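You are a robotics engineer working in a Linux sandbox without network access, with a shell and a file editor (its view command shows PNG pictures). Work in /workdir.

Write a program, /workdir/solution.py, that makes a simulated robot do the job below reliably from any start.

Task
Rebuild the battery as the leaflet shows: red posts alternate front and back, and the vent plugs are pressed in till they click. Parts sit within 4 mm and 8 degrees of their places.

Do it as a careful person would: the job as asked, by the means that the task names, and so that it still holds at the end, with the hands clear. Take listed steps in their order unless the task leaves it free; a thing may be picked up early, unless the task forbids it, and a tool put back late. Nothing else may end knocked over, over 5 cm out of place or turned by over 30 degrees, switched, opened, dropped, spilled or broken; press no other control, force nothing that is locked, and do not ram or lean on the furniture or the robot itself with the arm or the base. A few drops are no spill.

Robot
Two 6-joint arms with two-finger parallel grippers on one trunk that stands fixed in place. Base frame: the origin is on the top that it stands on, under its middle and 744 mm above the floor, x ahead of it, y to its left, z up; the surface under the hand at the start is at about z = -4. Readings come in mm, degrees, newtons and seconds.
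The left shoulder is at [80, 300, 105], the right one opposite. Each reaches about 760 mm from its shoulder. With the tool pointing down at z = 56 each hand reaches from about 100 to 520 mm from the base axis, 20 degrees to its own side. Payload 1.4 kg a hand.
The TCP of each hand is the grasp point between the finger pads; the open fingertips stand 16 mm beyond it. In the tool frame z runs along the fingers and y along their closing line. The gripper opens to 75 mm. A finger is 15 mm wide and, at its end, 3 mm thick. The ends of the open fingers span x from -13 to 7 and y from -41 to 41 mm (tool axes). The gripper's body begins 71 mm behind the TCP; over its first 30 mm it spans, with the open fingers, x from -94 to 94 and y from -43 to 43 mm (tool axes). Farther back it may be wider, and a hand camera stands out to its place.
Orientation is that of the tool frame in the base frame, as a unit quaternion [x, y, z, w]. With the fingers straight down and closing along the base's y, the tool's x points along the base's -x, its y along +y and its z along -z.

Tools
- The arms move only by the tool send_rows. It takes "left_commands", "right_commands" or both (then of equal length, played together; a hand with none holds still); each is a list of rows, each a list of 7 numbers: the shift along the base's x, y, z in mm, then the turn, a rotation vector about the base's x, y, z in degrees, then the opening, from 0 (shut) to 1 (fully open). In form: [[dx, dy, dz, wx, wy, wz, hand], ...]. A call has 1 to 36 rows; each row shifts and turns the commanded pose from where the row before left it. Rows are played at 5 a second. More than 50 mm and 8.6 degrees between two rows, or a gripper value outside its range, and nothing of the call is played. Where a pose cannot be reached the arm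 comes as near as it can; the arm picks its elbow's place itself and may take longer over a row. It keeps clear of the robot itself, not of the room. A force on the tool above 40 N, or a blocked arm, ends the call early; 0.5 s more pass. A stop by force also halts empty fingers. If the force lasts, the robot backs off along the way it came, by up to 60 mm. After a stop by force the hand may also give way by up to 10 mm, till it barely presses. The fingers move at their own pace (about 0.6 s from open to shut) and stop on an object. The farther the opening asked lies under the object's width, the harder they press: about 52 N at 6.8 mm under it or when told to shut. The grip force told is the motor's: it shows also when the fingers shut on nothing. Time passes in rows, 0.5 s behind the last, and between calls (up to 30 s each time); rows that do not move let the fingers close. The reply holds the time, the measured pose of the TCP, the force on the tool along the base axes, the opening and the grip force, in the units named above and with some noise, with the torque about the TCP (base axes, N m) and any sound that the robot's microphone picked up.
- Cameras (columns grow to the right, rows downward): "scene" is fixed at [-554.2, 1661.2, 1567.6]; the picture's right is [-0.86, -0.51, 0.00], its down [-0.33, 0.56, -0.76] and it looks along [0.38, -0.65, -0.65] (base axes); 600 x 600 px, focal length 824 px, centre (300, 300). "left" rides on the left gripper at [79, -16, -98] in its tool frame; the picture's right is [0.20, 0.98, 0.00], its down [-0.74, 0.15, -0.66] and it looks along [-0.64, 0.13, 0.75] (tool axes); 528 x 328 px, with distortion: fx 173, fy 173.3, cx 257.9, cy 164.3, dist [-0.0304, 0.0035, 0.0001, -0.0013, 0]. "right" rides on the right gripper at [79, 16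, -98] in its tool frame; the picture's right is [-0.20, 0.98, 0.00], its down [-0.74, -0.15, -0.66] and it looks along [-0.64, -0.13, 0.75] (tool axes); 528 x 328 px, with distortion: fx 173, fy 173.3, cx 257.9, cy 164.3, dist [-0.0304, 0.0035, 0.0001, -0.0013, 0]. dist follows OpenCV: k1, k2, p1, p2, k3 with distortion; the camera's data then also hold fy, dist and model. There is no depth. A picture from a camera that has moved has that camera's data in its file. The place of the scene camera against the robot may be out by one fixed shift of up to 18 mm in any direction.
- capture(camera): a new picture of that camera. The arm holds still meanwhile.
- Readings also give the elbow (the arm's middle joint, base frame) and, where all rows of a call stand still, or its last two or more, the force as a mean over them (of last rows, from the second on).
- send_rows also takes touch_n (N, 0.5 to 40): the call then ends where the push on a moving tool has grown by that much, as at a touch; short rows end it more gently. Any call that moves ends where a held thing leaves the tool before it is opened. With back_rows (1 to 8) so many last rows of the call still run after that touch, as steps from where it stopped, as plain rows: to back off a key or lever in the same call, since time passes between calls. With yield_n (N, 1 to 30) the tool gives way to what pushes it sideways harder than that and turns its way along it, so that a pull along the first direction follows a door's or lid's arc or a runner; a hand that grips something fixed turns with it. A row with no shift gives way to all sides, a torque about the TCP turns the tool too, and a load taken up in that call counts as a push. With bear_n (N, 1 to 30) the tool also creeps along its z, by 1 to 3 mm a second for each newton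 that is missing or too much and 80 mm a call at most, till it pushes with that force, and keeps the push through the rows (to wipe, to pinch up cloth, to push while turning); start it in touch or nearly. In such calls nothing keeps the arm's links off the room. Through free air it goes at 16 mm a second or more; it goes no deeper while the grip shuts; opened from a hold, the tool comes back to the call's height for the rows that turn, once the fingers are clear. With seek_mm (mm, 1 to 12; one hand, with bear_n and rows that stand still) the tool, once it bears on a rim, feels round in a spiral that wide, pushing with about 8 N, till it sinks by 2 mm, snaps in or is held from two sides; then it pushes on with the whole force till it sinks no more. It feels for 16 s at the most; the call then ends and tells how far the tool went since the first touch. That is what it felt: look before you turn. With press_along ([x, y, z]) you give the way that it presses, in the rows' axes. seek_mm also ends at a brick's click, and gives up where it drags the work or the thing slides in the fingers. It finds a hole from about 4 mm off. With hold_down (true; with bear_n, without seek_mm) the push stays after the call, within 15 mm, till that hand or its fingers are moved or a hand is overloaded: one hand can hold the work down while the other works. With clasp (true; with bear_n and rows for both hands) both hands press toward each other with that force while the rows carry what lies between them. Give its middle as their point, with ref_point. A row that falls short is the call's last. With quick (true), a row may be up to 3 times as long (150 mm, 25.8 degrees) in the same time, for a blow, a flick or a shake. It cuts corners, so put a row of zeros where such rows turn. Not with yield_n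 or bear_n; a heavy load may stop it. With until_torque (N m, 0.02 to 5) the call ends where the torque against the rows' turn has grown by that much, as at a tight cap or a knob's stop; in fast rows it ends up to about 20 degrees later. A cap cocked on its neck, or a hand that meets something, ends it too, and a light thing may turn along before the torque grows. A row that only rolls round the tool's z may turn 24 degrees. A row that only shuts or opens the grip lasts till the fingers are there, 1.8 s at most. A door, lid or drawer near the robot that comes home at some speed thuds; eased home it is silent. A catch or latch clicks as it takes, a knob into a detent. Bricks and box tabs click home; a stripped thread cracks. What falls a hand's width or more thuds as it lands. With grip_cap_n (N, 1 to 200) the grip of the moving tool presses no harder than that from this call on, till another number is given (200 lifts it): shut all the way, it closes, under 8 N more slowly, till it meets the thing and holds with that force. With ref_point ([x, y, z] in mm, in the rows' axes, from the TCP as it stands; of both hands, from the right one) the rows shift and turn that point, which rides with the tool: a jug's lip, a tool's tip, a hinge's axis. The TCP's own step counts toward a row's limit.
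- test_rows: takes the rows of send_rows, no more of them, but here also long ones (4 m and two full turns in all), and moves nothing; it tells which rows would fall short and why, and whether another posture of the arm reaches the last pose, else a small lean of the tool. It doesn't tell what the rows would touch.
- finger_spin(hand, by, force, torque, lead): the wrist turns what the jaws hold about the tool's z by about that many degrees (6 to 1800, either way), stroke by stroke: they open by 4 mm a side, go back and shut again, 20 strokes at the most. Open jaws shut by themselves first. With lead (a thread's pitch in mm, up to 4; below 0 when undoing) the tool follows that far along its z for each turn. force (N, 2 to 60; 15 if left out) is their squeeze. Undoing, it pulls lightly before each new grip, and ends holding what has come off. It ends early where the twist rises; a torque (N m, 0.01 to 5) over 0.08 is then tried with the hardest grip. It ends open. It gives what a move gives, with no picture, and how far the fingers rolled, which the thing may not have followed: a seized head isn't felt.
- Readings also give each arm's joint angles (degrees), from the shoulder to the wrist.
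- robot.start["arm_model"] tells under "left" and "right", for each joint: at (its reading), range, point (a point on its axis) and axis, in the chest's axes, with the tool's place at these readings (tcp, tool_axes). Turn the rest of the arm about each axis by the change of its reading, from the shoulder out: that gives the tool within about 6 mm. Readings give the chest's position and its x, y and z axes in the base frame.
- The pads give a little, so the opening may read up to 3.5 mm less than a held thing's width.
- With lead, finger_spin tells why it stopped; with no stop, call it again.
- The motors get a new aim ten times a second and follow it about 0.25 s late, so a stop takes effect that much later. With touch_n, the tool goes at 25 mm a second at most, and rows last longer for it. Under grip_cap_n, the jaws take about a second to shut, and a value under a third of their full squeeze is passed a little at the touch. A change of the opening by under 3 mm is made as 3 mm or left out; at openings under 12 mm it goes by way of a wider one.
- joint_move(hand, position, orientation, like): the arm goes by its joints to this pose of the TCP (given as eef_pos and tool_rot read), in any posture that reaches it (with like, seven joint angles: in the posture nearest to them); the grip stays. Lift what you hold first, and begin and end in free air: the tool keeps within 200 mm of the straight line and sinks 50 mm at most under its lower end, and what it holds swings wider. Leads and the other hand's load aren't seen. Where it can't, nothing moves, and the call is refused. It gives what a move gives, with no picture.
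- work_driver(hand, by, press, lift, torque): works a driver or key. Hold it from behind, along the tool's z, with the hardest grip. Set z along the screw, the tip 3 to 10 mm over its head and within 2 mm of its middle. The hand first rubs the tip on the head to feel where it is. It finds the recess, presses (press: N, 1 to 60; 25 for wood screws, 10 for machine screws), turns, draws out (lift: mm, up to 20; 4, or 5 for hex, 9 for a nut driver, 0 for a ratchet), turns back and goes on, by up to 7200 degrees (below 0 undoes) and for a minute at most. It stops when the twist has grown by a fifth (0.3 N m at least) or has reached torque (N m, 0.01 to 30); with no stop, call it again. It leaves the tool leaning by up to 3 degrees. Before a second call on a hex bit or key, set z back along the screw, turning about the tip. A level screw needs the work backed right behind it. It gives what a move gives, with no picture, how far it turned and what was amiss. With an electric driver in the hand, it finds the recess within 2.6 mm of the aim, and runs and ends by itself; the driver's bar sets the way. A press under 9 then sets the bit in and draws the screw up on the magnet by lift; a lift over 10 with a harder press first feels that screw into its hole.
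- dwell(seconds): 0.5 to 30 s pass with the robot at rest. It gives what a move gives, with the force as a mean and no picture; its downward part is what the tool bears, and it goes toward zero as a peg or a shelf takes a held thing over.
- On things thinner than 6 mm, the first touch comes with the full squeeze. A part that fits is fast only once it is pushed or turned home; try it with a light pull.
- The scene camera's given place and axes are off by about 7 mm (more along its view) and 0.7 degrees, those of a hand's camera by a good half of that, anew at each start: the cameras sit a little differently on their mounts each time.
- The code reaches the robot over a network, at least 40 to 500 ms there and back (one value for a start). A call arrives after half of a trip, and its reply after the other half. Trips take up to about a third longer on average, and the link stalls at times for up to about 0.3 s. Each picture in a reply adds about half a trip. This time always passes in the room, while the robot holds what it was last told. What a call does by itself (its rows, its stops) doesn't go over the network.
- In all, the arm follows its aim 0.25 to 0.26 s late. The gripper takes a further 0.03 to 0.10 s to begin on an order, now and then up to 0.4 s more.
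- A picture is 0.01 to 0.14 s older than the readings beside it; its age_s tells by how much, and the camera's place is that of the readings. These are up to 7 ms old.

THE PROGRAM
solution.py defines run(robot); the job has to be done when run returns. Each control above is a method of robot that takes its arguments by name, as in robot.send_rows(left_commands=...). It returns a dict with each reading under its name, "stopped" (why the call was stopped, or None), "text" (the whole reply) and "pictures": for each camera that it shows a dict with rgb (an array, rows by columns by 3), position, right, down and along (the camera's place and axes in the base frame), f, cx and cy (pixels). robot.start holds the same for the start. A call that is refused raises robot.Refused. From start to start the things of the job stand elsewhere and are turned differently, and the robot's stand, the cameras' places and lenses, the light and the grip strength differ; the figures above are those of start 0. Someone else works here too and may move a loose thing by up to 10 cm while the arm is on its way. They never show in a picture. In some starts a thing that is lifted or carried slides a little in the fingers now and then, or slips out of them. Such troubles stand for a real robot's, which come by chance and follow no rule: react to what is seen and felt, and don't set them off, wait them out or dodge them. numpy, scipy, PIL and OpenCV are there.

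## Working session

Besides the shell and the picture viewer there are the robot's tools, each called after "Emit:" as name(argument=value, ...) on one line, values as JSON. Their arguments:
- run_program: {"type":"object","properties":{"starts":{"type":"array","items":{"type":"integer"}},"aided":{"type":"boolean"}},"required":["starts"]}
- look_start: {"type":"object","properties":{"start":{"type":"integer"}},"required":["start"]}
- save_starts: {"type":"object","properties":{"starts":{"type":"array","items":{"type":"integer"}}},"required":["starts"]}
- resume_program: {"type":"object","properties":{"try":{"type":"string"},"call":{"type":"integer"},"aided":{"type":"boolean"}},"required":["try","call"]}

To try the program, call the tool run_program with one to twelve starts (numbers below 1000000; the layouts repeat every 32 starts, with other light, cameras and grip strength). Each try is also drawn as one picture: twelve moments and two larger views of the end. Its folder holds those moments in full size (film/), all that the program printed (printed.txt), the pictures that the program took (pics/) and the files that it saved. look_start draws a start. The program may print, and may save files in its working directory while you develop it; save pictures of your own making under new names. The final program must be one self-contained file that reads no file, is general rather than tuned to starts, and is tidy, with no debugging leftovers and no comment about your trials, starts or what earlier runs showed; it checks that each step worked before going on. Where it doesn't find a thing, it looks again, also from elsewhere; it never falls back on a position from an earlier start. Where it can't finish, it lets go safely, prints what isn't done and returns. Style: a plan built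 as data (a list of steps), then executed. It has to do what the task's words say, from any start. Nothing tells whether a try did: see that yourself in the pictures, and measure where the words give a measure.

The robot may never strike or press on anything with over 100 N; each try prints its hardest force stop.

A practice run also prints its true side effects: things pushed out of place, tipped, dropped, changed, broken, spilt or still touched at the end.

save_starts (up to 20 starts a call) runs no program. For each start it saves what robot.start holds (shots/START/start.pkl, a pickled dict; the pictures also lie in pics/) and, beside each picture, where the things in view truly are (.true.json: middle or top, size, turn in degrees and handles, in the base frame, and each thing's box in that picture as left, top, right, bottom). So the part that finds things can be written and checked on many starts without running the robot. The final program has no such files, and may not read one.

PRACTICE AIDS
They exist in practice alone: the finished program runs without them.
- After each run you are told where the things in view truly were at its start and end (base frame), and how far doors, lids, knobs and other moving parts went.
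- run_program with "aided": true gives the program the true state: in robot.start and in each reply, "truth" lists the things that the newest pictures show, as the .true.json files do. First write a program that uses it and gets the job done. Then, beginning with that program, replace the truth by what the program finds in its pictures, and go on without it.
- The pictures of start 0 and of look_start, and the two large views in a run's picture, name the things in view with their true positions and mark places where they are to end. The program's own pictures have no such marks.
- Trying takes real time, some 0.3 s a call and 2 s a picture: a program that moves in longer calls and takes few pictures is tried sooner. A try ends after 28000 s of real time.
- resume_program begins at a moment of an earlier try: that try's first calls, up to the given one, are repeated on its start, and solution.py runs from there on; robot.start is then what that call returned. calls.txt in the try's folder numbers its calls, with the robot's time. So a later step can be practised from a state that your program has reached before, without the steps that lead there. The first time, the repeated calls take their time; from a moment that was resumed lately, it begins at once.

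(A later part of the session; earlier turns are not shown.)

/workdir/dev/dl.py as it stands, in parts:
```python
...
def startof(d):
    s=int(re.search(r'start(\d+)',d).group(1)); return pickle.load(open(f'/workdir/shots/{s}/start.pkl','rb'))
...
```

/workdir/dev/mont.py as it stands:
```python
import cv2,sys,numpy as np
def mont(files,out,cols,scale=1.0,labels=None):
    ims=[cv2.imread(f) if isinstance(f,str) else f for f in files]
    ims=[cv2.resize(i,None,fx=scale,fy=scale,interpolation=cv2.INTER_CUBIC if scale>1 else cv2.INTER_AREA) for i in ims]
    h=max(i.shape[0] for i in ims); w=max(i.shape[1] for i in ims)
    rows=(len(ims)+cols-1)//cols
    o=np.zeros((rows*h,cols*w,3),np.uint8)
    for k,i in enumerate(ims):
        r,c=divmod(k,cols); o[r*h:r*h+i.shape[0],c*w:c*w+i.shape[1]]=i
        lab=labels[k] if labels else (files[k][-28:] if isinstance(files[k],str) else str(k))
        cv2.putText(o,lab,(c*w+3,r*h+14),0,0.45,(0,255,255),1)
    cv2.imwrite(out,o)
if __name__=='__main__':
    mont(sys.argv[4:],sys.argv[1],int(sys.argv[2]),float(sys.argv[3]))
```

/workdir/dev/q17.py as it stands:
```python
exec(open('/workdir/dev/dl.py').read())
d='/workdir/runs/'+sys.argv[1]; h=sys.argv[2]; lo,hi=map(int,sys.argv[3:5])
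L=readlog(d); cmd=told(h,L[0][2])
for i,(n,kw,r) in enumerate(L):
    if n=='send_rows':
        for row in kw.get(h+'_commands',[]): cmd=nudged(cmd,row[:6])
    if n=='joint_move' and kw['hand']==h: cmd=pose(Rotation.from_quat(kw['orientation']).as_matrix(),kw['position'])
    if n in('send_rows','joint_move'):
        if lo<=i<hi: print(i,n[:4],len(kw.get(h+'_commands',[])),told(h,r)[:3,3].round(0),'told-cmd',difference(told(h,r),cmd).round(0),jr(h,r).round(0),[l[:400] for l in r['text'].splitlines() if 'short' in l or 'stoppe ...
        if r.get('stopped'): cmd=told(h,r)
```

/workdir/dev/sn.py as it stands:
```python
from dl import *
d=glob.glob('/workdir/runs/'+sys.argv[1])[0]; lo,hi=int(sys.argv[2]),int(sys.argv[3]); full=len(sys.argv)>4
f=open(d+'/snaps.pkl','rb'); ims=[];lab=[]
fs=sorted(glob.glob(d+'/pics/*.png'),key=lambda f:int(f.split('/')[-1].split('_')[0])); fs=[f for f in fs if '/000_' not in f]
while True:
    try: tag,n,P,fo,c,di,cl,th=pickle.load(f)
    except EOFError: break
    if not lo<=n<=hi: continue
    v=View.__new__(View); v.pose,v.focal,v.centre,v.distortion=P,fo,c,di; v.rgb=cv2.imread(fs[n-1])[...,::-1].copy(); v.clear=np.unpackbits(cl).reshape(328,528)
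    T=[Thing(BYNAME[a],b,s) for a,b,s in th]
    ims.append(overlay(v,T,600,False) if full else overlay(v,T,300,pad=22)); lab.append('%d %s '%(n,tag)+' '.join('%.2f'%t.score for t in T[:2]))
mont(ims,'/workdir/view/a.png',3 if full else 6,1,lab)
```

Emit:
run_program(starts=[1,3,5,7,11,19,22,31], aided=true)

```text
start 1: the program ran to its end; ended at 129 s after 63 calls; force stops 0; side effects: none; picture: runs/019_start1/film.png
truly, at the start (base frame, mm): lead plate pack middle [277.0, 600.0, 50.0], turned -127.0 degrees; lead plate pack middle [553.0, 651.0, 23.0], turned 77.0 degrees; lead plate pack middle [308.0, 507.0, 50.0], turned -25.0 degrees; lead plate pack middle [403.0, 396.0, 50.0], turned 71.0 degrees; lead plate pack middle [503.0, 267.0, 50.0], turned 21.0 degrees; lead plate pack middle [299.0, 426.0, 50.0], turned 97.0 degrees; battery lid middle [433.0, -45.0, 21.0], turned -103.0 degrees; lead link middle [512.0, 188.0, 1.0], turned -152.0 degrees; lead link middle [207.0, 153.0, 1.0], turned 81.0 degrees; lead link middle [281.0, 339.0, 1.0], turned 129.0 degrees; lead link middle [546.0, -48.0, 1.0], turned -19.0 degrees; lead link middle [390.0, -173.0, 6.0], turned -83.0 degrees; plus terminal cover middle [152.0, 51.0, 6.0], turned -135.0 degrees; vent plug middle [365.0, 74.0, 14.0], turned 77.0 degrees; vent plug middle [356.0, 35.0, 14.0], turned 77.0 degrees; vent plug middle [346.0, -4.0, 14.0], turned 77.0 degrees
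truly, at the end (base frame, mm): lead plate pack middle [277.0, 600.0, 50.0], turned -127.0 degrees; lead plate pack middle [482.0, 132.0, 50.0], turned 61.0 degrees; lead plate pack middle [308.0, 507.0, 50.0], turned -25.0 degrees; lead plate pack middle [403.0, 396.0, 50.0], turned 71.0 degrees; lead plate pack middle [503.0, 267.0, 50.0], turned 21.0 degrees; lead plate pack middle [299.0, 426.0, 50.0], turned 97.0 degrees; battery lid middle [433.0, -45.0, 21.0], turned -103.0 degrees; lead link middle [512.0, 188.0, 1.0], turned -152.0 degrees; lead link middle [207.0, 153.0, 1.0], turned 81.0 degrees; lead link middle [281.0, 339.0, 1.0], turned 129.0 degrees; lead link middle [546.0, -48.0, 1.0], turned -19.0 degrees; lead link middle [390.0, -173.0, 6.0], turned -83.0 degrees; plus terminal cover middle [152.0, 51.0, 6.0], turned -135.0 degrees; vent plug middle [365.0, 74.0, 14.0], turned 77.0 degrees; vent plug middle [356.0, 35.0, 14.0], turned 77.0 degrees; vent plug middle [346.0, -4.0, 14.0], turned 77.0 degrees
plate pack of cell 3: the fingers did not close on it
False
cpu 7 MB 191

start 3: the program ran to its end; ended at 53 s after 22 calls; force stops 0; side effects: none; picture: runs/019_start3/film.png
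truly, at the start (base frame, mm): lead plate pack middle [184.0, 313.0, 15.0], turned -15.0 degrees; lead plate pack middle [317.0, 473.0, 59.0], turned 162.0 degrees; lead plate pack middle [158.0, 133.0, 51.0], turned -64.0 degrees; lead plate pack middle [409.0, 281.0, 51.0], turned -74.0 degrees; lead plate pack middle [93.0, 490.0, 51.0], turned 169.0 degrees; lead plate pack middle [357.0, 346.0, 55.0], turned -149.0 degrees; battery lid middle [414.0, 10.0, 20.0], turned 83.0 degrees; lead link middle [421.0, -253.0, 2.0], turned 153.0 degrees; lead link middle [159.0, -60.0, 2.0], turned 99.0 degrees; lead link middle [218.0, -68.0, 8.0], turned 112.0 degrees; lead link middle [381.0, 166.0, 2.0], turned -135.0 degrees; lead link middle [60.0, -102.0, 2.0], turned 61.0 degrees; plus terminal cover middle [180.0, 30.0, 7.0], turned -172.0 degrees; vent plug middle [302.0, 83.0, 7.0], turned -117.0 degrees; vent plug middle [320.0, -14.0, 15.0], turned 92.0 degrees; vent plug middle [322.0, -54.0, 15.0], turned 92.0 degrees
truly, at the end (base frame, mm): lead plate pack middle [199.0, 320.0, 51.0], turned -90.0 degrees; lead plate pack middle [317.0, 473.0, 59.0], turned 162.0 degrees; lead plate pack middle [158.0, 133.0, 51.0], turned -64.0 degrees; lead plate pack middle [409.0, 281.0, 51.0], turned -74.0 degrees; lead plate pack middle [93.0, 490.0, 51.0], turned 169.0 degrees; lead plate pack middle [357.0, 346.0, 55.0], turned -149.0 degrees; battery lid middle [414.0, 10.0, 20.0], turned 83.0 degrees; lead link middle [421.0, -253.0, 2.0], turned 153.0 degrees; lead link middle [159.0, -60.0, 2.0], turned 99.0 degrees; lead link middle [218.0, -68.0, 8.0], turned 112.0 degrees; lead link middle [381.0, 166.0, 2.0], turned -135.0 degrees; lead link middle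 [60.0, -102.0, 2.0], turned 61.0 degrees; plus terminal cover middle [180.0, 30.0, 7.0], turned -172.0 degrees; vent plug middle [302.0, 83.0, 7.0], turned -117.0 degrees; vent plug middle [320.0, -14.0, 15.0], turned 92.0 degrees; vent plug middle [294.0, -220.0, 7.0], turned 77.0 degrees
plate pack of cell 3: the arm fell short
plate pack of cell 3: the arm fell short
plate pack of cell 3: the arm fell short
plate pack of cell 3: the arm fell short
False
cpu 4 MB 191

start 5: the program ran to its end; ended at 170 s after 77 calls; force stops 0; side effects: none; picture: runs/019_start5/film.png
truly, at the start (base frame, mm): lead plate pack middle [477.0, 402.0, 47.0], turned -21.0 degrees; lead plate pack middle [307.0, 228.0, 47.0], turned 107.0 degrees; lead plate pack middle [395.0, 178.0, 47.0], turned 110.0 degrees; lead plate pack middle [426.0, 290.0, 4.0], turned 9.0 degrees; lead plate pack middle [100.0, 47.0, 47.0], turned -78.0 degrees; lead plate pack middle [228.0, 336.0, 55.0], turned -175.0 degrees; battery lid middle [456.0, -170.0, 18.0], turned -79.0 degrees; lead link middle [183.0, -79.0, -2.0], turned 134.0 degrees; lead link middle [386.0, 87.0, -2.0], turned 110.0 degrees; lead link middle [192.0, -242.0, -2.0], turned -105.0 degrees; lead link middle [354.0, -332.0, 2.0], turned 102.0 degrees; lead link middle [260.0, -47.0, -2.0], turned -162.0 degrees; plus terminal cover middle [304.0, -353.0, 1.0], turned -179.0 degrees; vent plug middle [299.0, -80.0, 7.0], turned -82.0 degrees; vent plug middle [352.0, -129.0, 11.0], turned 101.0 degrees; vent plug middle [360.0, -169.0, 11.0], turned 101.0 degrees
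truly, at the end (base frame, mm): lead plate pack middle [477.0, 402.0, 47.0], turned -21.0 degrees; lead plate pack middle [307.0, 228.0, 47.0], turned 107.0 degrees; lead plate pack middle [395.0, 178.0, 47.0], turned 110.0 degrees; lead plate pack middle [278.0, 94.0, 53.0], turned -79.0 degrees; lead plate pack middle [100.0, 47.0, 47.0], turned -78.0 degrees; lead plate pack middle [228.0, 336.0, 55.0], turned -175.0 degrees; battery lid middle [456.0, -170.0, 18.0], turned -79.0 degrees; lead link middle [183.0, -79.0, -2.0], turned 134.0 degrees; lead link middle [386.0, 87.0, -2.0], turned 110.0 degrees; lead link middle [192.0, -242.0, -2.0], turned -105.0 degrees; lead link middle [354.0, -332.0, 2.0], turned 102.0 degrees; lead link middle [260.0, -47.0, -2.0], turned -162.0 degrees; plus terminal cover middle [304.0, -353.0, 1.0], turned -179.0 degrees; vent plug middle [299.0, -80.0, 7.0], turned -82.0 degrees; vent plug middle [352.0, -129.0, 11.0], turned 101.0 degrees; vent plug middle [360.0, -169.0, 11.0], turned 101.0 degrees
plate pack of cell 3: it doesn't sit right in the fingers
plate pack of cell 3: it is not where it was
True
cpu 11 MB 192

start 7: the program ran to its end; ended at 280 s after 125 calls; force stops 0; side effects: none; picture: runs/019_start7/film.png
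truly, at the start (base frame, mm): lead plate pack middle [73.0, -136.0, 52.0], turned -99.0 degrees; lead plate pack middle [478.0, -48.0, 18.0], turned 178.0 degrees; lead plate pack middle [404.0, -135.0, 52.0], turned 97.0 degrees; lead plate pack middle [314.0, 63.0, 60.0], turned -41.0 degrees; lead plate pack middle [407.0, 19.0, 60.0], turned 92.0 degrees; lead plate pack middle [383.0, -320.0, 52.0], turned -171.0 degrees; battery lid middle [457.0, -576.0, 21.0], turned 0.0 degrees; lead link middle [126.0, -251.0, 3.0], turned 105.0 degrees; lead link middle [405.0, -229.0, 3.0], turned 158.0 degrees; lead link middle [277.0, -481.0, 9.0], turned 92.0 degrees; lead link middle [141.0, -402.0, 3.0], turned 99.0 degrees; lead link middle [510.0, -494.0, 3.0], turned -155.0 degrees; plus terminal cover middle [379.0, -654.0, 14.0], turned -162.0 degrees; vent plug middle [292.0, -361.0, 10.0], turned -48.0 degrees; vent plug middle [310.0, -468.0, 16.0], turned 91.0 degrees; vent plug middle [310.0, -508.0, 16.0], turned 91.0 degrees
truly, at the end (base frame, mm): lead plate pack middle [73.0, -136.0, 52.0], turned -99.0 degrees; lead plate pack middle [277.0, -233.0, 58.0], turned -89.0 degrees; lead plate pack middle [404.0, -135.0, 52.0], turned 97.0 degrees; lead plate pack middle [314.0, 63.0, 60.0], turned -41.0 degrees; lead plate pack middle [407.0, 19.0, 60.0], turned 92.0 degrees; lead plate pack middle [383.0, -320.0, 52.0], turned -171.0 degrees; battery lid middle [457.0, -576.0, 21.0], turned 0.0 degrees; lead link middle [126.0, -251.0, 3.0], turned 105.0 degrees; lead link middle [405.0, -229.0, 3.0], turned 158.0 degrees; lead link middle [277.0, -481.0, 9.0], turned 92.0 degrees; lead link middle [141.0, -402.0, 3.0], turned 99.0 degrees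; lead link middle [510.0, -494.0, 3.0], turned -155.0 degrees; plus terminal cover middle [379.0, -654.0, 14.0], turned -162.0 degrees; vent plug middle [310.0, -468.0, 16.0], turned 91.0 degrees; vent plug middle [310.0, -508.0, 16.0], turned 91.0 degrees; vent plug middle [311.0, -548.0, 16.0], turned 91.0 degrees
plate pack of cell 3: the fingers don't get round it
plate pack of cell 3: stopped in row 5 (left hand): the held thing left the tool
False
cpu 9 MB 200

start 11: the program ran to its end; ended at 209 s after 110 calls; force stops 0; side effects: none; picture: runs/019_start11/film.png
truly, at the start (base frame, mm): lead plate pack middle [421.0, 557.0, 62.0], turned -102.0 degrees; lead plate pack middle [514.0, 333.0, 54.0], turned 96.0 degrees; lead plate pack middle [509.0, 273.0, 54.0], turned -107.0 degrees; lead plate pack middle [687.0, 451.0, 54.0], turned 124.0 degrees; lead plate pack middle [558.0, 629.0, 28.0], turned 78.0 degrees; lead plate pack middle [185.0, 437.0, 54.0], turned 126.0 degrees; battery lid middle [456.0, -155.0, 23.0], turned -52.0 degrees; lead link middle [454.0, 139.0, 5.0], turned -84.0 degrees; lead link middle [157.0, -18.0, 5.0], turned 8.0 degrees; lead link middle [521.0, 155.0, 5.0], turned 132.0 degrees; lead link middle [86.0, -22.0, 5.0], turned -129.0 degrees; lead link middle [274.0, -52.0, 11.0], turned 143.0 degrees; plus terminal cover middle [171.0, -98.0, 10.0], turned -168.0 degrees; vent plug middle [374.0, 113.0, 10.0], turned -139.0 degrees; vent plug middle [352.0, 12.0, 18.0], turned 78.0 degrees; vent plug middle [343.0, -27.0, 18.0], turned 78.0 degrees
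truly, at the end (base frame, mm): lead plate pack middle [421.0, 557.0, 62.0], turned -102.0 degrees; lead plate pack middle [514.0, 333.0, 54.0], turned 96.0 degrees; lead plate pack middle [509.0, 273.0, 54.0], turned -107.0 degrees; lead plate pack middle [687.0, 451.0, 54.0], turned 124.0 degrees; lead plate pack middle [297.0, 357.0, 54.0], turned 155.0 degrees; lead plate pack middle [183.0, 434.0, 54.0], turned 124.0 degrees; battery lid middle [456.0, -155.0, 23.0], turned -52.0 degrees; lead link middle [454.0, 139.0, 5.0], turned -84.0 degrees; lead link middle [157.0, -18.0, 5.0], turned 8.0 degrees; lead link middle [521.0, 155.0, 5.0], turned 132.0 degrees; lead link middle [86.0, -22.0, 5.0], turned -129.0 degrees; lead link middle [274.0, -52.0, 11.0], turned 143.0 degrees; plus terminal cover middle [171.0, -98.0, 10.0], turned -168.0 degrees; vent plug middle [374.0, 113.0, 10.0], turned -139.0 degrees; vent plug middle [352.0, 12.0, 18.0], turned 78.0 degrees; vent plug middle [343.0, -27.0, 18.0], turned 78.0 degrees
plate pack of cell 3: the hand is held up above it
plate pack of cell 3: it is not where it was
plate pack of cell 3: it doesn't sit right in the fingers
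False
cpu 9 MB 199

start 19: the program ran to its end; ended at 189 s after 87 calls; force stops 0; side effects: none; picture: runs/019_start19/film.png
truly, at the start (base frame, mm): lead plate pack middle [457.0, 748.0, 18.0], turned -104.0 degrees; lead plate pack middle [252.0, 529.0, 49.0], turned 94.0 degrees; lead plate pack middle [677.0, 624.0, 49.0], turned 108.0 degrees; lead plate pack middle [485.0, 465.0, 49.0], turned -123.0 degrees; lead plate pack middle [568.0, 493.0, 57.0], turned 163.0 degrees; lead plate pack middle [530.0, 309.0, 49.0], turned 166.0 degrees; battery lid middle [450.0, 124.0, 19.0], turned 84.0 degrees; lead link middle [234.0, 343.0, 0.0], turned -95.0 degrees; lead link middle [164.0, 4.0, 0.0], turned -89.0 degrees; lead link middle [120.0, 235.0, 0.0], turned -16.0 degrees; lead link middle [194.0, 238.0, 0.0], turned -127.0 degrees; plus terminal cover middle [285.0, 364.0, 6.0], turned 167.0 degrees; vent plug middle [361.0, 159.0, 13.0], turned 76.0 degrees; vent plug middle [352.0, 121.0, 13.0], turned 76.0 degrees; vent plug middle [342.0, 82.0, 13.0], turned 76.0 degrees; vent plug middle [332.0, 43.0, 13.0], turned 76.0 degrees
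truly, at the end (base frame, mm): lead plate pack middle [473.0, 746.0, 18.0], turned -104.0 degrees; lead plate pack middle [677.0, 624.0, 49.0], turned 108.0 degrees; lead plate pack middle [485.0, 465.0, 49.0], turned -123.0 degrees; lead plate pack middle [568.0, 493.0, 57.0], turned 163.0 degrees; lead plate pack middle [530.0, 309.0, 49.0], turned 166.0 degrees; battery lid middle [450.0, 124.0, 19.0], turned 84.0 degrees; lead link middle [234.0, 343.0, 0.0], turned -95.0 degrees; lead link middle [164.0, 4.0, 0.0], turned -89.0 degrees; lead link middle [120.0, 235.0, 0.0], turned -16.0 degrees; lead link middle [194.0, 238.0, 0.0], turned -127.0 degrees; plus terminal cover middle [285.0, 364.0, 6.0], turned 167.0 degrees; vent plug middle [361.0, 159.0, 13.0], turned 76.0 degrees; vent plug middle [352.0, 121.0, 13.0], turned 76.0 degrees; vent plug middle [342.0, 82.0, 13.0], turned 76.0 degrees; vent plug middle [332.0, 43.0, 13.0], turned 76.0 degrees; vent plug middle [322.0, 4.0, 13.0], turned 76.0 degrees
plate pack of cell 3: stopped in row 10 (left hand): the held thing left the tool
plate pack of cell 3: the fingers don't get round it
plate pack of cell 3: stopped in row 11 (left hand): the held thing left the tool
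False
cpu 19 MB 199

start 22: the program ran to its end; ended at 91 s after 42 calls; force stops 0; side effects: none; picture: runs/019_start22/film.png
truly, at the start (base frame, mm): lead plate pack middle [602.0, 149.0, 52.0], turned 9.0 degrees; lead plate pack middle [354.0, 7.0, 9.0], turned -74.0 degrees; lead plate pack middle [409.0, -203.0, 52.0], turned -50.0 degrees; lead plate pack middle [203.0, 35.0, 52.0], turned -81.0 degrees; lead plate pack middle [428.0, -137.0, 52.0], turned -97.0 degrees; lead plate pack middle [131.0, 142.0, 52.0], turned 137.0 degrees; battery lid middle [429.0, -506.0, 20.0], turned 1.0 degrees; lead link middle [74.0, -551.0, 3.0], turned -164.0 degrees; lead link middle [152.0, -84.0, 3.0], turned -161.0 degrees; lead link middle [155.0, -173.0, 3.0], turned 62.0 degrees; lead link middle [441.0, -339.0, 9.0], turned -101.0 degrees; lead link middle [58.0, -172.0, 3.0], turned -171.0 degrees; plus terminal cover middle [339.0, -338.0, 14.0], turned -2.0 degrees; vent plug middle [298.0, -243.0, 8.0], turned -16.0 degrees; vent plug middle [299.0, -349.0, 16.0], turned 84.0 degrees; vent plug middle [295.0, -389.0, 16.0], turned 84.0 degrees
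truly, at the end (base frame, mm): lead plate pack middle [602.0, 149.0, 52.0], turned 9.0 degrees; lead plate pack middle [291.0, -112.0, 58.0], turned -96.0 degrees; lead plate pack middle [409.0, -203.0, 52.0], turned -50.0 degrees; lead plate pack middle [203.0, 35.0, 52.0], turned -81.0 degrees; lead plate pack middle [428.0, -137.0, 52.0], turned -97.0 degrees; lead plate pack middle [131.0, 142.0, 52.0], turned 137.0 degrees; battery lid middle [429.0, -506.0, 20.0], turned 1.0 degrees; lead link middle [74.0, -551.0, 3.0], turned -164.0 degrees; lead link middle [152.0, -84.0, 3.0], turned -161.0 degrees; lead link middle [155.0, -173.0, 3.0], turned 62.0 degrees; lead link middle [441.0, -339.0, 9.0], turned -101.0 degrees; lead link middle [58.0, -172.0, 3.0], turned -171.0 degrees; plus terminal cover middle [339.0, -338.0, 14.0], turned -2.0 degrees; vent plug middle [299.0, -349.0, 16.0], turned 84.0 degrees; vent plug middle [295.0, -389.0, 16.0], turned 84.0 degrees; vent plug middle [291.0, -428.0, 16.0], turned 84.0 degrees
True
cpu 5 MB 191

start 31: the program ran to its end; ended at 116 s after 58 calls; force stops 0; side effects: none; picture: runs/019_start31/film.png
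truly, at the start (base frame, mm): lead plate pack middle [363.0, 618.0, 18.0], turned -91.0 degrees; lead plate pack middle [305.0, 460.0, 53.0], turned -91.0 degrees; lead plate pack middle [211.0, 227.0, 45.0], turned -159.0 degrees; lead plate pack middle [546.0, 514.0, 45.0], turned 75.0 degrees; lead plate pack middle [189.0, 463.0, 45.0], turned 2.0 degrees; lead plate pack middle [539.0, 454.0, 45.0], turned 86.0 degrees; battery lid middle [442.0, -87.0, 16.0], turned -91.0 degrees; lead link middle [422.0, 275.0, -4.0], turned 121.0 degrees; lead link middle [108.0, -177.0, -4.0], turned -2.0 degrees; lead link middle [98.0, -132.0, -4.0], turned 17.0 degrees; lead link middle [244.0, -37.0, 2.0], turned 79.0 degrees; lead link middle [436.0, 134.0, -4.0], turned -49.0 degrees; plus terminal cover middle [315.0, -88.0, 8.0], turned 101.0 degrees; vent plug middle [351.0, 64.0, -1.0], turned 3.0 degrees; vent plug middle [348.0, -26.0, 9.0], turned 89.0 degrees; vent plug middle [348.0, -66.0, 9.0], turned 89.0 degrees
truly, at the end (base frame, mm): lead plate pack middle [525.0, 298.0, 31.0], turned -177.0 degrees; lead plate pack middle [305.0, 460.0, 53.0], turned -91.0 degrees; lead plate pack middle [211.0, 227.0, 45.0], turned -159.0 degrees; lead plate pack middle [546.0, 514.0, 45.0], turned 75.0 degrees; lead plate pack middle [189.0, 463.0, 45.0], turned 2.0 degrees; lead plate pack middle [539.0, 454.0, 45.0], turned 86.0 degrees; battery lid middle [442.0, -87.0, 16.0], turned -91.0 degrees; lead link middle [422.0, 275.0, -4.0], turned 121.0 degrees; lead link middle [108.0, -177.0, -4.0], turned -2.0 degrees; lead link middle [98.0, -132.0, -4.0], turned 17.0 degrees; lead link middle [244.0, -37.0, 2.0], turned 79.0 degrees; lead link middle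 [436.0, 134.0, -4.0], turned -49.0 degrees; plus terminal cover middle [315.0, -88.0, 8.0], turned 101.0 degrees; vent plug middle [351.0, 64.0, -1.0], turned 3.0 degrees; vent plug middle [348.0, -26.0, 9.0], turned 89.0 degrees; vent plug middle [348.0, -66.0, 9.0], turned 89.0 degrees
plate pack of cell 3: it is not where it was
False
cpu 9 MB 193
```

```bash
cd /workdir/runs; for s in 1 3 5 7 11 19 22 31; do echo "#### $s"; grep -v "settle\|recheck\|in seat\|lowered\|base\|after" 019_start$s/trace.txt | cut -c1-150 | sed 's/plate pack of cell 3//; s/  */ /g' | head -24; done
```

```text
#### 1
1/0 t3 == left [562.4 645.2 26.6] w9 tilt 48>50 27.27 posts part 74>0
4/1 t10 look 0.75 [-3.7 -0.2 0.8 3.2 2.0 1.7] T[ 2.9 -1.5 0.6] t72/72
4/1 t10 == left [558.7 645.0 27.4] w61 tilt 47>50 23.53 posts part 72>0
6/2 t13 look 0.73 [ 1.9 -2.6 0.3 0.2 -0.2 -0.5] T[1.0 1.1 0.3] t72/71
10/2 t23 at grasp [ 1.4 -0.2 6.6 0.2 -0.3 0.2]
11/2 t25 at grasp [ 2.0 1.0 0.1 0.7 -0.5 -0.0]
12/2 t27 width 68.70 [ 2.1 0.8 -0.5 0.7 -0.4 0.0] 12.20
12/2 t27 MISHAP the fingers did not close on it
40/15 t68 == left [561.0 642.8 26.0] w9 tilt 45>50 27.15 posts part 71>0
44/16 t84 look 0.78 [-2.4 -1.3 1.3 -0.6 1.8 -0.3] T[1.0 1.0 0.7] t72/72
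46/16 t89 at grasp [-0.1 -0.8 -2.6 -0.1 0.1 -0.0]
47/16 t91 at grasp [-0.7 0.4 -1.0 -0.1 0.2 -0.0]
48/16 t93 width 8.80 [-0.4 0.1 0.1 -0.2 0.0 0.0] 9.20
50/16 t100 tipped [ -1.2 0.7 6.3 -27.5 -47.6 0.0] [ 0.7 -0.3 2.6 -0.5 -0.2 -0.3] 8.80 9.90
53/17 t102 held 0.76 [ -1.4 -0.2 12.8 3.0 -11.3 0.2] T[2.1 0.3 1.0] t23/22 8.80
56/18 t112 held 0.53 [ 1.1 -4.6 3.0 2.3 -9.7 -1.5] T[6.3 6.6 0.9] t12/10 8.80
58/18 t117 put down [ 1.9 -1.7 4.3 -0.8 -0.6 0.0] T[8.0 4.0 1.2] t3/0
60/18 t120 == left [470.0 120.0 54.8] w23 tilt 10>10 2.05 relay part 0>0
62/19 t124 look 0.57 [ 8.6 3.8 0.1 -0.3 0.8 10.6] T[1.5 2.2 0.1] t0/0
#### 3
1/0 t3 == left [181.2 313.3 19.3] w9 tilt 10>0 14.09 posts part 91>0
4/1 t12 look 0.60 [ 0.4 -0.0 0.4 -1.7 -0.9 0.1] T[-1.0 -0.4 -0.7] t90/89
7/1 t20 at grasp [-0.0 -0.3 1.5 0.0 -0.1 0.2]
8/1 t22 at grasp [ 0.2 -0.2 -0.4 -0.1 0.0 -0.0]
9/1 t24 width 8.90 [-0.5 -0.2 -0.3 -0.1 0.1 -0.2] 8.10
11/1 t32 tipped [ -7.0 0.0 7.0 -0.0 -90.0 -0.0] [ 0.2 4.0 2.9 1.6 0.3 -0.9] 8.90 6.90
13/1 t35 TEXT left hand out of reach, approached as far as the arm can: row 4 (row 4: joint 4 at its end (1 is at the shoulder); short by 6.0 mm and 0
13/1 t35 MISHAP the arm fell short
14/1 t36 TEXT left hand out of reach, approached as far as the arm can: row 1 (row 1: joint 4 at its end (1 is at the shoulder); short by 20.0 mm and 
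14/1 t36 MISHAP the arm fell short
16/1 t38 TEXT left hand out of reach, approached as far as the arm can: row 1 (row 1: joint 4 at its end (1 is at the shoulder); short by 7.0 mm and 2
16/1 t38 MISHAP the arm fell short
18/1 t42 TEXT left hand out of reach, approached as far as the arm can: row 5 (row 5: joint 4 at its end (1 is at the shoulder); short by 8.0 mm and 4
18/1 t42 MISHAP the arm fell short
#### 5
1/0 t3 == left [423.7 289.3 11.7] w9 tilt 30>25 24.56 posts part 89>0
4/1 t9 look 0.77 [-0.5 0.3 -1.0 0.0 -0.3 0.4] T[ 0.3 -0.5 1.2] t90/89
6/1 t14 at grasp [-0.1 -0.1 1.8 0.1 -0.2 -0.0]
7/1 t16 at grasp [-0.2 1.1 -0.3 0.2 -0.0 0.2]
8/1 t18 width 9.00 [-0.2 0.8 -0.6 -0.0 -0.1 0.2] 10.10
10/1 t25 tipped [ 3.1 0.0 9.8 0.0 95.0 0.0] [-0.8 -0.3 1.4 -0.2 0.1 -0.0] 8.60 9.80
13/2 t29 held 0.32 [-11.3 -6.2 -1.7 0.4 8.3 -1.0] T[ 19.5 17.3 -13.4] t8/35 8.30
13/2 t29 held 0.39 [-12.9 -13.3 -11.8 -0.1 5.8 3.6] T[ 16.6 24.0 -23.6] t8/33 8.30
13/2 t29 MISHAP it doesn't sit right in the fingers
18/3 t39 held 0.29 [ -0.3 -4.0 -0.1 0.7 -18.9 -2.2] T[33.4 12.8 4.1] t17/18 8.30
18/3 t39 held 0.37 [ -1.9 -2.3 3.5 3.3 -13.9 3.6] T[30.4 11.1 6.8] t17/13 8.30
20/3 t44 put down [-3.6 -1.8 4.5 -0.6 0.7 -0.5] T[26.2 5.0 7.2] t14/0
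22/3 t46 == left [450.0 120.0 54.8] w23 tilt 10>9 5.09 SEAT part 0>0
24/4 t51 look 0.07 [ 0.2 5.4 -0.2 -1.9 1.0 0.6] T[29.0 -0.4 0.4] t0/2
24/4 t51 MISHAP it is not where it was
55/18 t109 found pack [478.7 125.4 55.7] 0.86 0.66 T[ 0.5 -0.4 -0.7] t0/0
55/18 t109 == left [478.7 125.4 55.7] w23 tilt 10>9 4.63 SEAT part 0>0
59/19 t131 look 0.79 [ 1.6 -1.2 -1.0 -0.2 0.0 -0.8] T[-1.1 0.7 0.2] t0/0
61/19 t137 at grasp [ 0.1 0.2 -1.8 0.2 0.0 -0.0]
62/19 t139 at grasp [ 0.6 -0.4 -0.0 0.1 0.1 -0.0]
63/19 t140 width 23.80 [ 0.5 -0.2 -1.0 0.2 0.1 -0.0] 52.20
65/20 t142 held 0.66 [-0.3 0.8 -0.1 -0.1 -0.2 0.0] T[-1.2 -0.3 1.3] t2/1 23.80
68/21 t148 held 0.67 [ 0.5 0.0 -0.4 -0.1 0.3 0.0] T[-0.1 -0.7 1.4] t1/0 23.80
#### 7
1/0 t4 == right [477.4 -46.7 21.1] w61 tilt 29>25 17.13 posts part 80>0
4/1 t11 look 0.61 [-0.2 1.9 0.3 0.5 -1.2 0.4] T[ 0.2 -1.9 -0.4] t80/79
8/1 t21 at grasp [ 2.1 -0.1 7.6 0.4 -0.8 -0.3]
8/1 t21 MISHAP the fingers don't get round it
39/15 t79 == left [476.1 -47.2 22.0] w59 tilt 40>50 17.45 posts part 79>0
42/16 t96 look 0.69 [-0.7 0.6 -0.8 -0.8 0.1 -0.2] T[ 2.0 -0.1 -0.2] t80/79
46/16 t106 at grasp [-0.1 -1.2 6.2 -0.4 -0.3 -0.2]
47/16 t109 at grasp [-0.2 0.4 -1.0 -0.0 0.1 -0.1]
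48/16 t111 width 59.10 [-0.1 0.2 -0.7 -0.0 -0.0 -0.1] 9.50
50/16 t118 tipped [ 0.9 0.0 10.3 0.0 70.0 0.0] [ 1.3 -0.0 -1.7 0.4 -0.5 0.0] 58.40 6.70
52/16 t121 MISHAP stopped in row 5 (left hand): the held thing left the tool
86/30 t183 found pack [487.1 -58.9 55.6] 0.66 0.61 T[ 1.3 0.2 -0.6] t0/0
86/30 t183 == left [487.1 -58.9 55.6] w23 tilt 29>29 5.27 relay part 0>0
90/31 t203 look 0.78 [ 0.8 -0.7 -1.7 -0.3 0.2 -0.4] T[0.4 0.9 1.1] t0/0
93/31 t211 at grasp [ 1.0 0.8 2.1 -0.2 -0.5 0.1]
94/31 t213 at grasp [ 0.7 -0.8 4.0 -0.3 -0.4 -0.1]
95/31 t215 at grasp [-0.3 -0.6 -0.2 0.0 0.3 -0.1]
96/31 t217 width 23.80 [ 0.2 -0.1 -0.7 0.1 0.3 -0.0] 51.00
98/32 t218 held 0.72 [-0.2 0.8 -0.6 0.3 0.0 -0.2] T[-0.4 -0.4 1.1] t2/1 23.80
101/33 t226 held 0.72 [-1.7 0.5 1.2 -0.4 -0.8 0.5] T[-1.4 0.7 1.4] t1/0 23.80
103/33 t230 put down [ 0.3 -2.3 1.3 0.1 0.3 -0.2] T[-1.5 -1.9 2.2] t1/0
105/33 t233 == right [130.0 20.0 54.8] w23 tilt 10>10 4.23 SEAT part 0>0
108/34 t244 look 0.70 [-1.8 -1.2 0.2 0.3 0.3 0.2] T[-0.6 -0.7 0.0] t0/0
111/34 t252 at grasp [-0.4 0.5 0.3 0.3 -0.2 0.2]
#### 11
1/0 t4 == left [564.7 624.9 27.8] w9 tilt 51>50 26.55 posts part 71>0
4/1 t10 look 0.73 [-3.5 -0.3 -0.2 0.3 2.7 0.8] T[ 3.6 -0.1 1.4] t72/71
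7/1 t17 MISHAP the hand is held up above it
34/13 t55 == left [564.4 623.8 28.9] w9 tilt 51>50 34.60 posts part 71>0
38/14 t70 look 0.74 [-1.5 -1.3 -0.1 -0.7 1.2 0.3] T[1.8 2.1 0.2] t72/72
42/14 t79 at grasp [ 0.2 1.1 -1.2 0.2 0.0 0.1]
43/14 t81 at grasp [-0.6 0.8 -2.2 -0.2 0.1 -0.2]
44/14 t83 width 8.60 [-0.2 0.5 -2.1 -0.2 -0.0 -0.2] 34.80
46/14 t89 tipped [ -0.7 0.2 8.0 -18.1 -67.6 -0.0] [ 2.8 0.7 -3.7 0.2 -0.1 0.1] 8.60 35.20
49/15 t92 held 0.61 [-3.6 -2.9 10.2 0.8 -2.7 -4.3] T[ 2.2 -1.2 3.0] t31/27 8.60
52/16 t102 held 0.49 [-2.2 -1.2 -0.2 0.1 18.8 -3.6] T[21.5 -7.7 1.7] t20/19 8.60
54/16 t106 put down [-0.1 -0.8 0.6 -4.0 2.2 1.5] T[ 17.4 -10.5 21.2] t24/0
56/16 t107 == left [290.0 520.0 54.8] w23 tilt 10>10 5.09 SEAT part 0>0
59/17 t121 look 0.04 [ 4.7 2.6 0.2 -2.1 0.4 6.3] 
59/17 t121 MISHAP it is not where it was
89/31 t160 found pack [255.0 496.2 12.1] 92.82 0.68 T[ 0.2 -0.1 -0.1] t90/92
89/31 t160 == left [255.0 496.2 12.1] w9 tilt 15>0 12.96 posts part 90>0
93/32 t173 look 0.68 [ 0.1 -0.9 0.1 -0.2 -0.1 -0.2] T[ 0.0 0.8 -0.1] t90/90
95/32 t178 at grasp [ 0.0 0.3 -0.2 -0.0 -0.0 0.2]
96/32 t179 width 9.00 [ 0.1 0.8 -0.3 0.1 -0.0 0.3] 8.00
98/32 t186 tipped [ 6.8 0.0 5.2 0.0 75.0 0.0] [ 2.7 0.1 1.1 -0.4 -1.1 0.3] 9.00 7.50
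101/33 t188 held 0.28 [-9.9 -2.0 -1.1 -2.7 5.5 -1.9] T[-21.3 1.4 -11.5] t6/37 8.30
101/33 t188 held 0.30 [-11.0 -0.6 -4.2 -5.2 7.0 4.9] T[-18.8 2.7 -13.6] t6/39 8.30
101/33 t188 MISHAP it doesn't sit right in the fingers
#### 19
1/0 t3 == left [459.9 748.4 22.6] w61 tilt 49>50 30.27 posts part 80>0
4/1 t10 look 0.65 [-3.6 -1.0 -0.3 3.1 1.8 1.7] T[2.9 0.2 1.7] t77/77
4/1 t10 == left [456.3 747.4 22.3] w61 tilt 52>50 26.18 posts part 77>0
6/2 t13 look 0.64 [ 2.0 -2.0 -0.1 0.0 -0.2 -0.3] T[0.8 2.1 1.8] t77/77
9/2 t21 at grasp [ 2.3 0.2 1.7 0.4 -0.0 -0.1]
10/2 t23 at grasp [ 1.2 1.1 0.9 0.4 -0.3 -0.0]
11/2 t25 width 62.70 [ 1.4 0.9 0.8 0.4 -0.3 -0.0] 13.20
12/2 t28 MISHAP stopped in row 10 (left hand): the held thing left the tool
38/13 t68 found pack [467.4 747.1 22.8] 81.54 0.67 T[-0.2 -0.6 1.2] t78/81
38/13 t68 found link [429.7 865.2 15.0] 94.38 0.50 
38/13 t68 == left [467.4 747.1 22.8] w61 tilt 48>50 54.41 posts part 81>0
42/14 t95 look 0.69 [-1.4 -2.9 -0.4 3.4 -1.8 -0.5] T[1.2 2.3 1.5] t78/77
46/14 t105 at grasp [ 0.6 1.8 8.2 0.5 -0.5 0.0]
46/14 t105 MISHAP the fingers don't get round it
70/25 t143 found link [489.2 811.3 30.9] 85.87 0.49 
70/25 t143 == left [467.8 746.5 22.9] w61 tilt 48>50 49.95 posts part 81>0
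74/26 t162 look 0.71 [-2.3 -2.1 -0.3 2.8 -1.6 -0.4] T[1.6 2.2 1.4] t78/77
77/26 t170 at grasp [ 0.3 1.7 6.3 0.5 -0.6 -0.0]
78/26 t171 at grasp [ 1.8 -0.3 3.9 0.5 -0.4 -0.0]
79/26 t173 at grasp [ 0.9 -1.5 1.6 0.1 0.1 0.0]
80/26 t175 width 63.80 [ 0.9 -0.9 2.7 0.2 -0.1 -0.1] 13.60
81/26 t179 MISHAP stopped in row 11 (left hand): the held thing left the tool
#### 22
1/0 t3 == right [348.0 7.4 12.6] w59 tilt 0>0 40.56 posts part 90>0
4/1 t9 look 0.70 [-0.1 1.8 -0.4 1.6 0.2 -0.0] T[ 0.3 -1.9 -0.1] t90/91
7/1 t18 at grasp [ 1.3 -0.3 1.5 0.2 -0.2 -0.2]
8/1 t20 at grasp [-1.1 -0.0 -0.1 -0.3 0.1 0.1]
9/1 t22 width 58.90 [-0.2 -0.3 -0.3 -0.3 -0.0 0.1] 10.40
11/1 t28 tipped [ -9.0 0.0 9.0 -0.0 -90.0 -0.0] [ 2.6 3.6 -2.9 -0.2 -0.4 0.4] 58.90 10.00
14/2 t32 held 0.77 [ 0.4 0.2 -2.1 0.3 5.1 1.5] T[0.5 1.0 1.5] t24/23 58.40
17/3 t40 held 0.79 [ 0.1 -0.0 -0.1 0.1 -0.3 0.2] T[0.2 0.6 1.0] t1/0 58.40
19/3 t44 put down [ 0.7 -0.6 0.5 0.0 -0.0 -0.2] T[ 0.2 -0.4 1.2] t1/0
21/3 t46 == right [130.0 -20.0 54.8] w23 tilt 19>19 5.70 SEAT part 0>0
23/4 t52 look 0.76 [ 0.2 -0.2 -0.8 0.5 -0.1 -0.0] T[ 0.0 -0.2 1.0] t0/0
26/4 t59 at grasp [ 1.6 1.6 0.1 0.2 -0.0 -0.2]
27/4 t61 at grasp [ 0.8 0.2 -1.6 -0.0 0.0 -0.0]
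28/4 t62 width 23.80 [ 0.4 0.3 -1.3 -0.0 0.2 0.1] 55.30
30/5 t64 held 0.67 [-0.1 0.1 -2.1 -0.2 -2.1 -0.3] T[ 0.7 0.9 -0.8] t1/1 23.80
33/6 t72 held 0.64 [-0.0 -0.2 -0.2 0.3 -0.6 0.1] T[-0.6 0.3 -0.7] t2/0 23.80
#### 31
1/0 t3 == left [358.3 614.5 28.4] w59 tilt 11>50 11.89 posts part 69>0
4/1 t9 look 0.78 [-1.7 2.7 -0.4 -2.6 4.4 1.7] T[ 2.2 -0.7 0.0] t72/72
4/1 t9 == left [356.6 617.2 28.0] w59 tilt 7>25 18.90 posts part 72>0
6/2 t12 look 0.81 [ 1.0 -2.5 0.7 0.1 0.6 -0.3] T[ 1.2 1.8 -0.7] t72/72
9/2 t19 at grasp [-0.1 0.9 0.9 -0.0 -0.1 0.3]
10/2 t21 width 58.90 [ 0.2 0.4 0.9 0.1 -0.0 0.1] 8.00
12/2 t28 tipped [ 5.1 0.0 6.6 0.0 55.0 0.0] [-2.7 -1.9 -0.7 -0.7 0.7 -0.1] 58.00 8.40
15/3 t30 held 0.62 [-1.1 -3.9 4.5 0.3 1.8 -8.4] T[ 1.9 -0.1 1.6] t31/30 57.70
18/4 t38 held 0.66 [-0.1 -0.1 0.2 0.6 -0.1 0.2] T[ 1.0 -0.5 3.2] t1/0 57.70
20/4 t42 put down [ 1.5 0.7 5.1 -0.0 -0.9 0.2] T[3.3 1.7 7.2] t1/0
22/4 t44 == left [470.0 300.0 54.8] w23 tilt 10>9 5.47 SEAT part 0>0
24/5 t48 look 0.04 [ 1.7 -1.1 0.0 0.2 -0.8 2.8] T[ 49.7 -2.1 -13.8] t53/0
24/5 t48 MISHAP it is not where it was
55/19 t98 found pack [547.4 249.2 61.6] 103.37 0.32 T[-26.1 47.6 -20.6] t53/103
```

```bash
cd /workdir/dev; python q17.py 019_start3 left 8 22 t | cut -c1-330; python - <<'EOF'
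from dl import *
st=startof('start3'); print([j['range'] for j in st['arm_model']['left']['joints']] if 'joints' in st['arm_model']['left'] else st['arm_model']['left'].keys())
EOF
python q17.py 019_start31 left 16 25; python sn.py 019_start31 2 5 full
```

```text
8 send 6 [200. 274.  27.] told-cmd [-0.  1. -0.  0.  0.  0.] [-31. -37. 152.  55.   2. -74.] []
9 send 2 [199. 274.  27.] told-cmd [-1.  1. -0.  0.  0. -0.] [-31. -37. 152.  56.   2. -74.] []
10 send 20 [211. 308. 104.] told-cmd [ 1. -4. -7. -2. -0. -0.] [-41. -14. 134.  78.  27. -49.] []
11 send 6 [212. 310. 105.] told-cmd [ 1. -3. -5. -1.  0. -0.] [-41. -14. 134.  78.  28. -49.] []
12 send 2 [212. 310. 105.] told-cmd [ 1. -3. -5. -1.  0. -0.] [-41. -14. 134.  78.  28. -49.] []
13 send 5 [211. 311. 131.] told-cmd [  0.  -4. -17.  -2.   1.   0.] [-41. -15. 129.  85.  28. -49.] ['left hand out of reach, approached as far as the arm can: row 4 (row 4: joint 4 at its end (1 is at the shoulder); short by 6.0 mm and 0.0 degrees)']
14 send 3 [212. 311. 132.] told-cmd [ -4. -13. -53.  -6.  15.   3.] [-41. -15. 128.  85.  28. -49.] ['left hand out of reach, approached as far as the arm can: row 1 (row 1: joint 4 at its end (1 is at the shoulder); short by 20.0 mm and 4.0 degrees)']
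15 send 2 [210. 314. 136.] told-cmd [ -5. -10. -49.  -4.  15.   3.] [-41. -15. 128.  86.  28. -49.] []
16 send 5 [213. 317. 142.] told-cmd [ -5.  -8. -78.  -5.  39.   2.] [-41. -16. 128.  87.  30. -48.] ['left hand out of reach, approached as far as the arm can: row 1 (row 1: joint 4 at its end (1 is at the shoulder); short by 7.0 mm and 2.0 degrees)']
17 send 2 [213. 317. 142.] told-cmd [ -5.  -8. -78.  -5.  39.   2.] [-41. -16. 128.  87.  30. -48.] []
18 send 5 [219. 316. 174.] told-cmd [ -2.  -9. -81.  -7.  42.   1.] [-53. -24. 132.  87.  47. -27.] ['left hand out of reach, approached as far as the arm can: row 5 (row 5: joint 4 at its end (1 is at the shoulder); short by 8.0 mm and 4.0 degrees)']
19 send 2 [219. 316. 174.] told-cmd [ -2.  -9. -81.  -7.  42.   1.] [-53. -24. 132.  87.  47. -27.] []
20 send 5 [237. 314. 205.] told-cmd [ -2. -10. -85.  -6.  42.  -1.] [-59. -25. 136.  86.  71.  -4.] []
21 join 0 [237. 314. 204.] told-cmd [-0.  0. -0.  0.  0.  0.] [-59. -25. 137.  86.  71.  -4.] []
dict_keys(['at', 'range', 'point', 'axis', 'slides', 'tcp', 'tool_axes'])
16 send 22 [468. 305. 124.] told-cmd [-15.   4. -13.   0.   4.   1.] [  3.  10.  98.  40.  -9. -10.] 
17 send 8 [468. 302. 119.] told-cmd [-16.   1. -19.   0.   5.   0.] [  3.  10.  98.  40. -10. -10.] 
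19 send 2 [469. 302. 113.] told-cmd [-15.   1. -15.   0.   5.  -0.] [  3.  10.  99.  38.  -9. -10.] 
20 send 9 [470. 302.  95.] told-cmd [-15.   1. -17.   0.   5.   0.] [  3.  11. 102.  34.  -9. -10.] 
21 send 2 [470. 303.  94.] told-cmd [ 0.  1.  2. -0. -0.  0.] [  3.  11. 103.  34.  -9. -10.] 
22 send 3 [468. 303. 119.] told-cmd [ 0.  1. -6. -0.  0.  0.] [  3.  11.  96.  42.  -9. -10.] 
23 send 16 [473. 305.  94.] told-cmd [-0.  3.  3.  0. -1.  1.] [ -1.  36.  63.  84. -11. -88.] 
```

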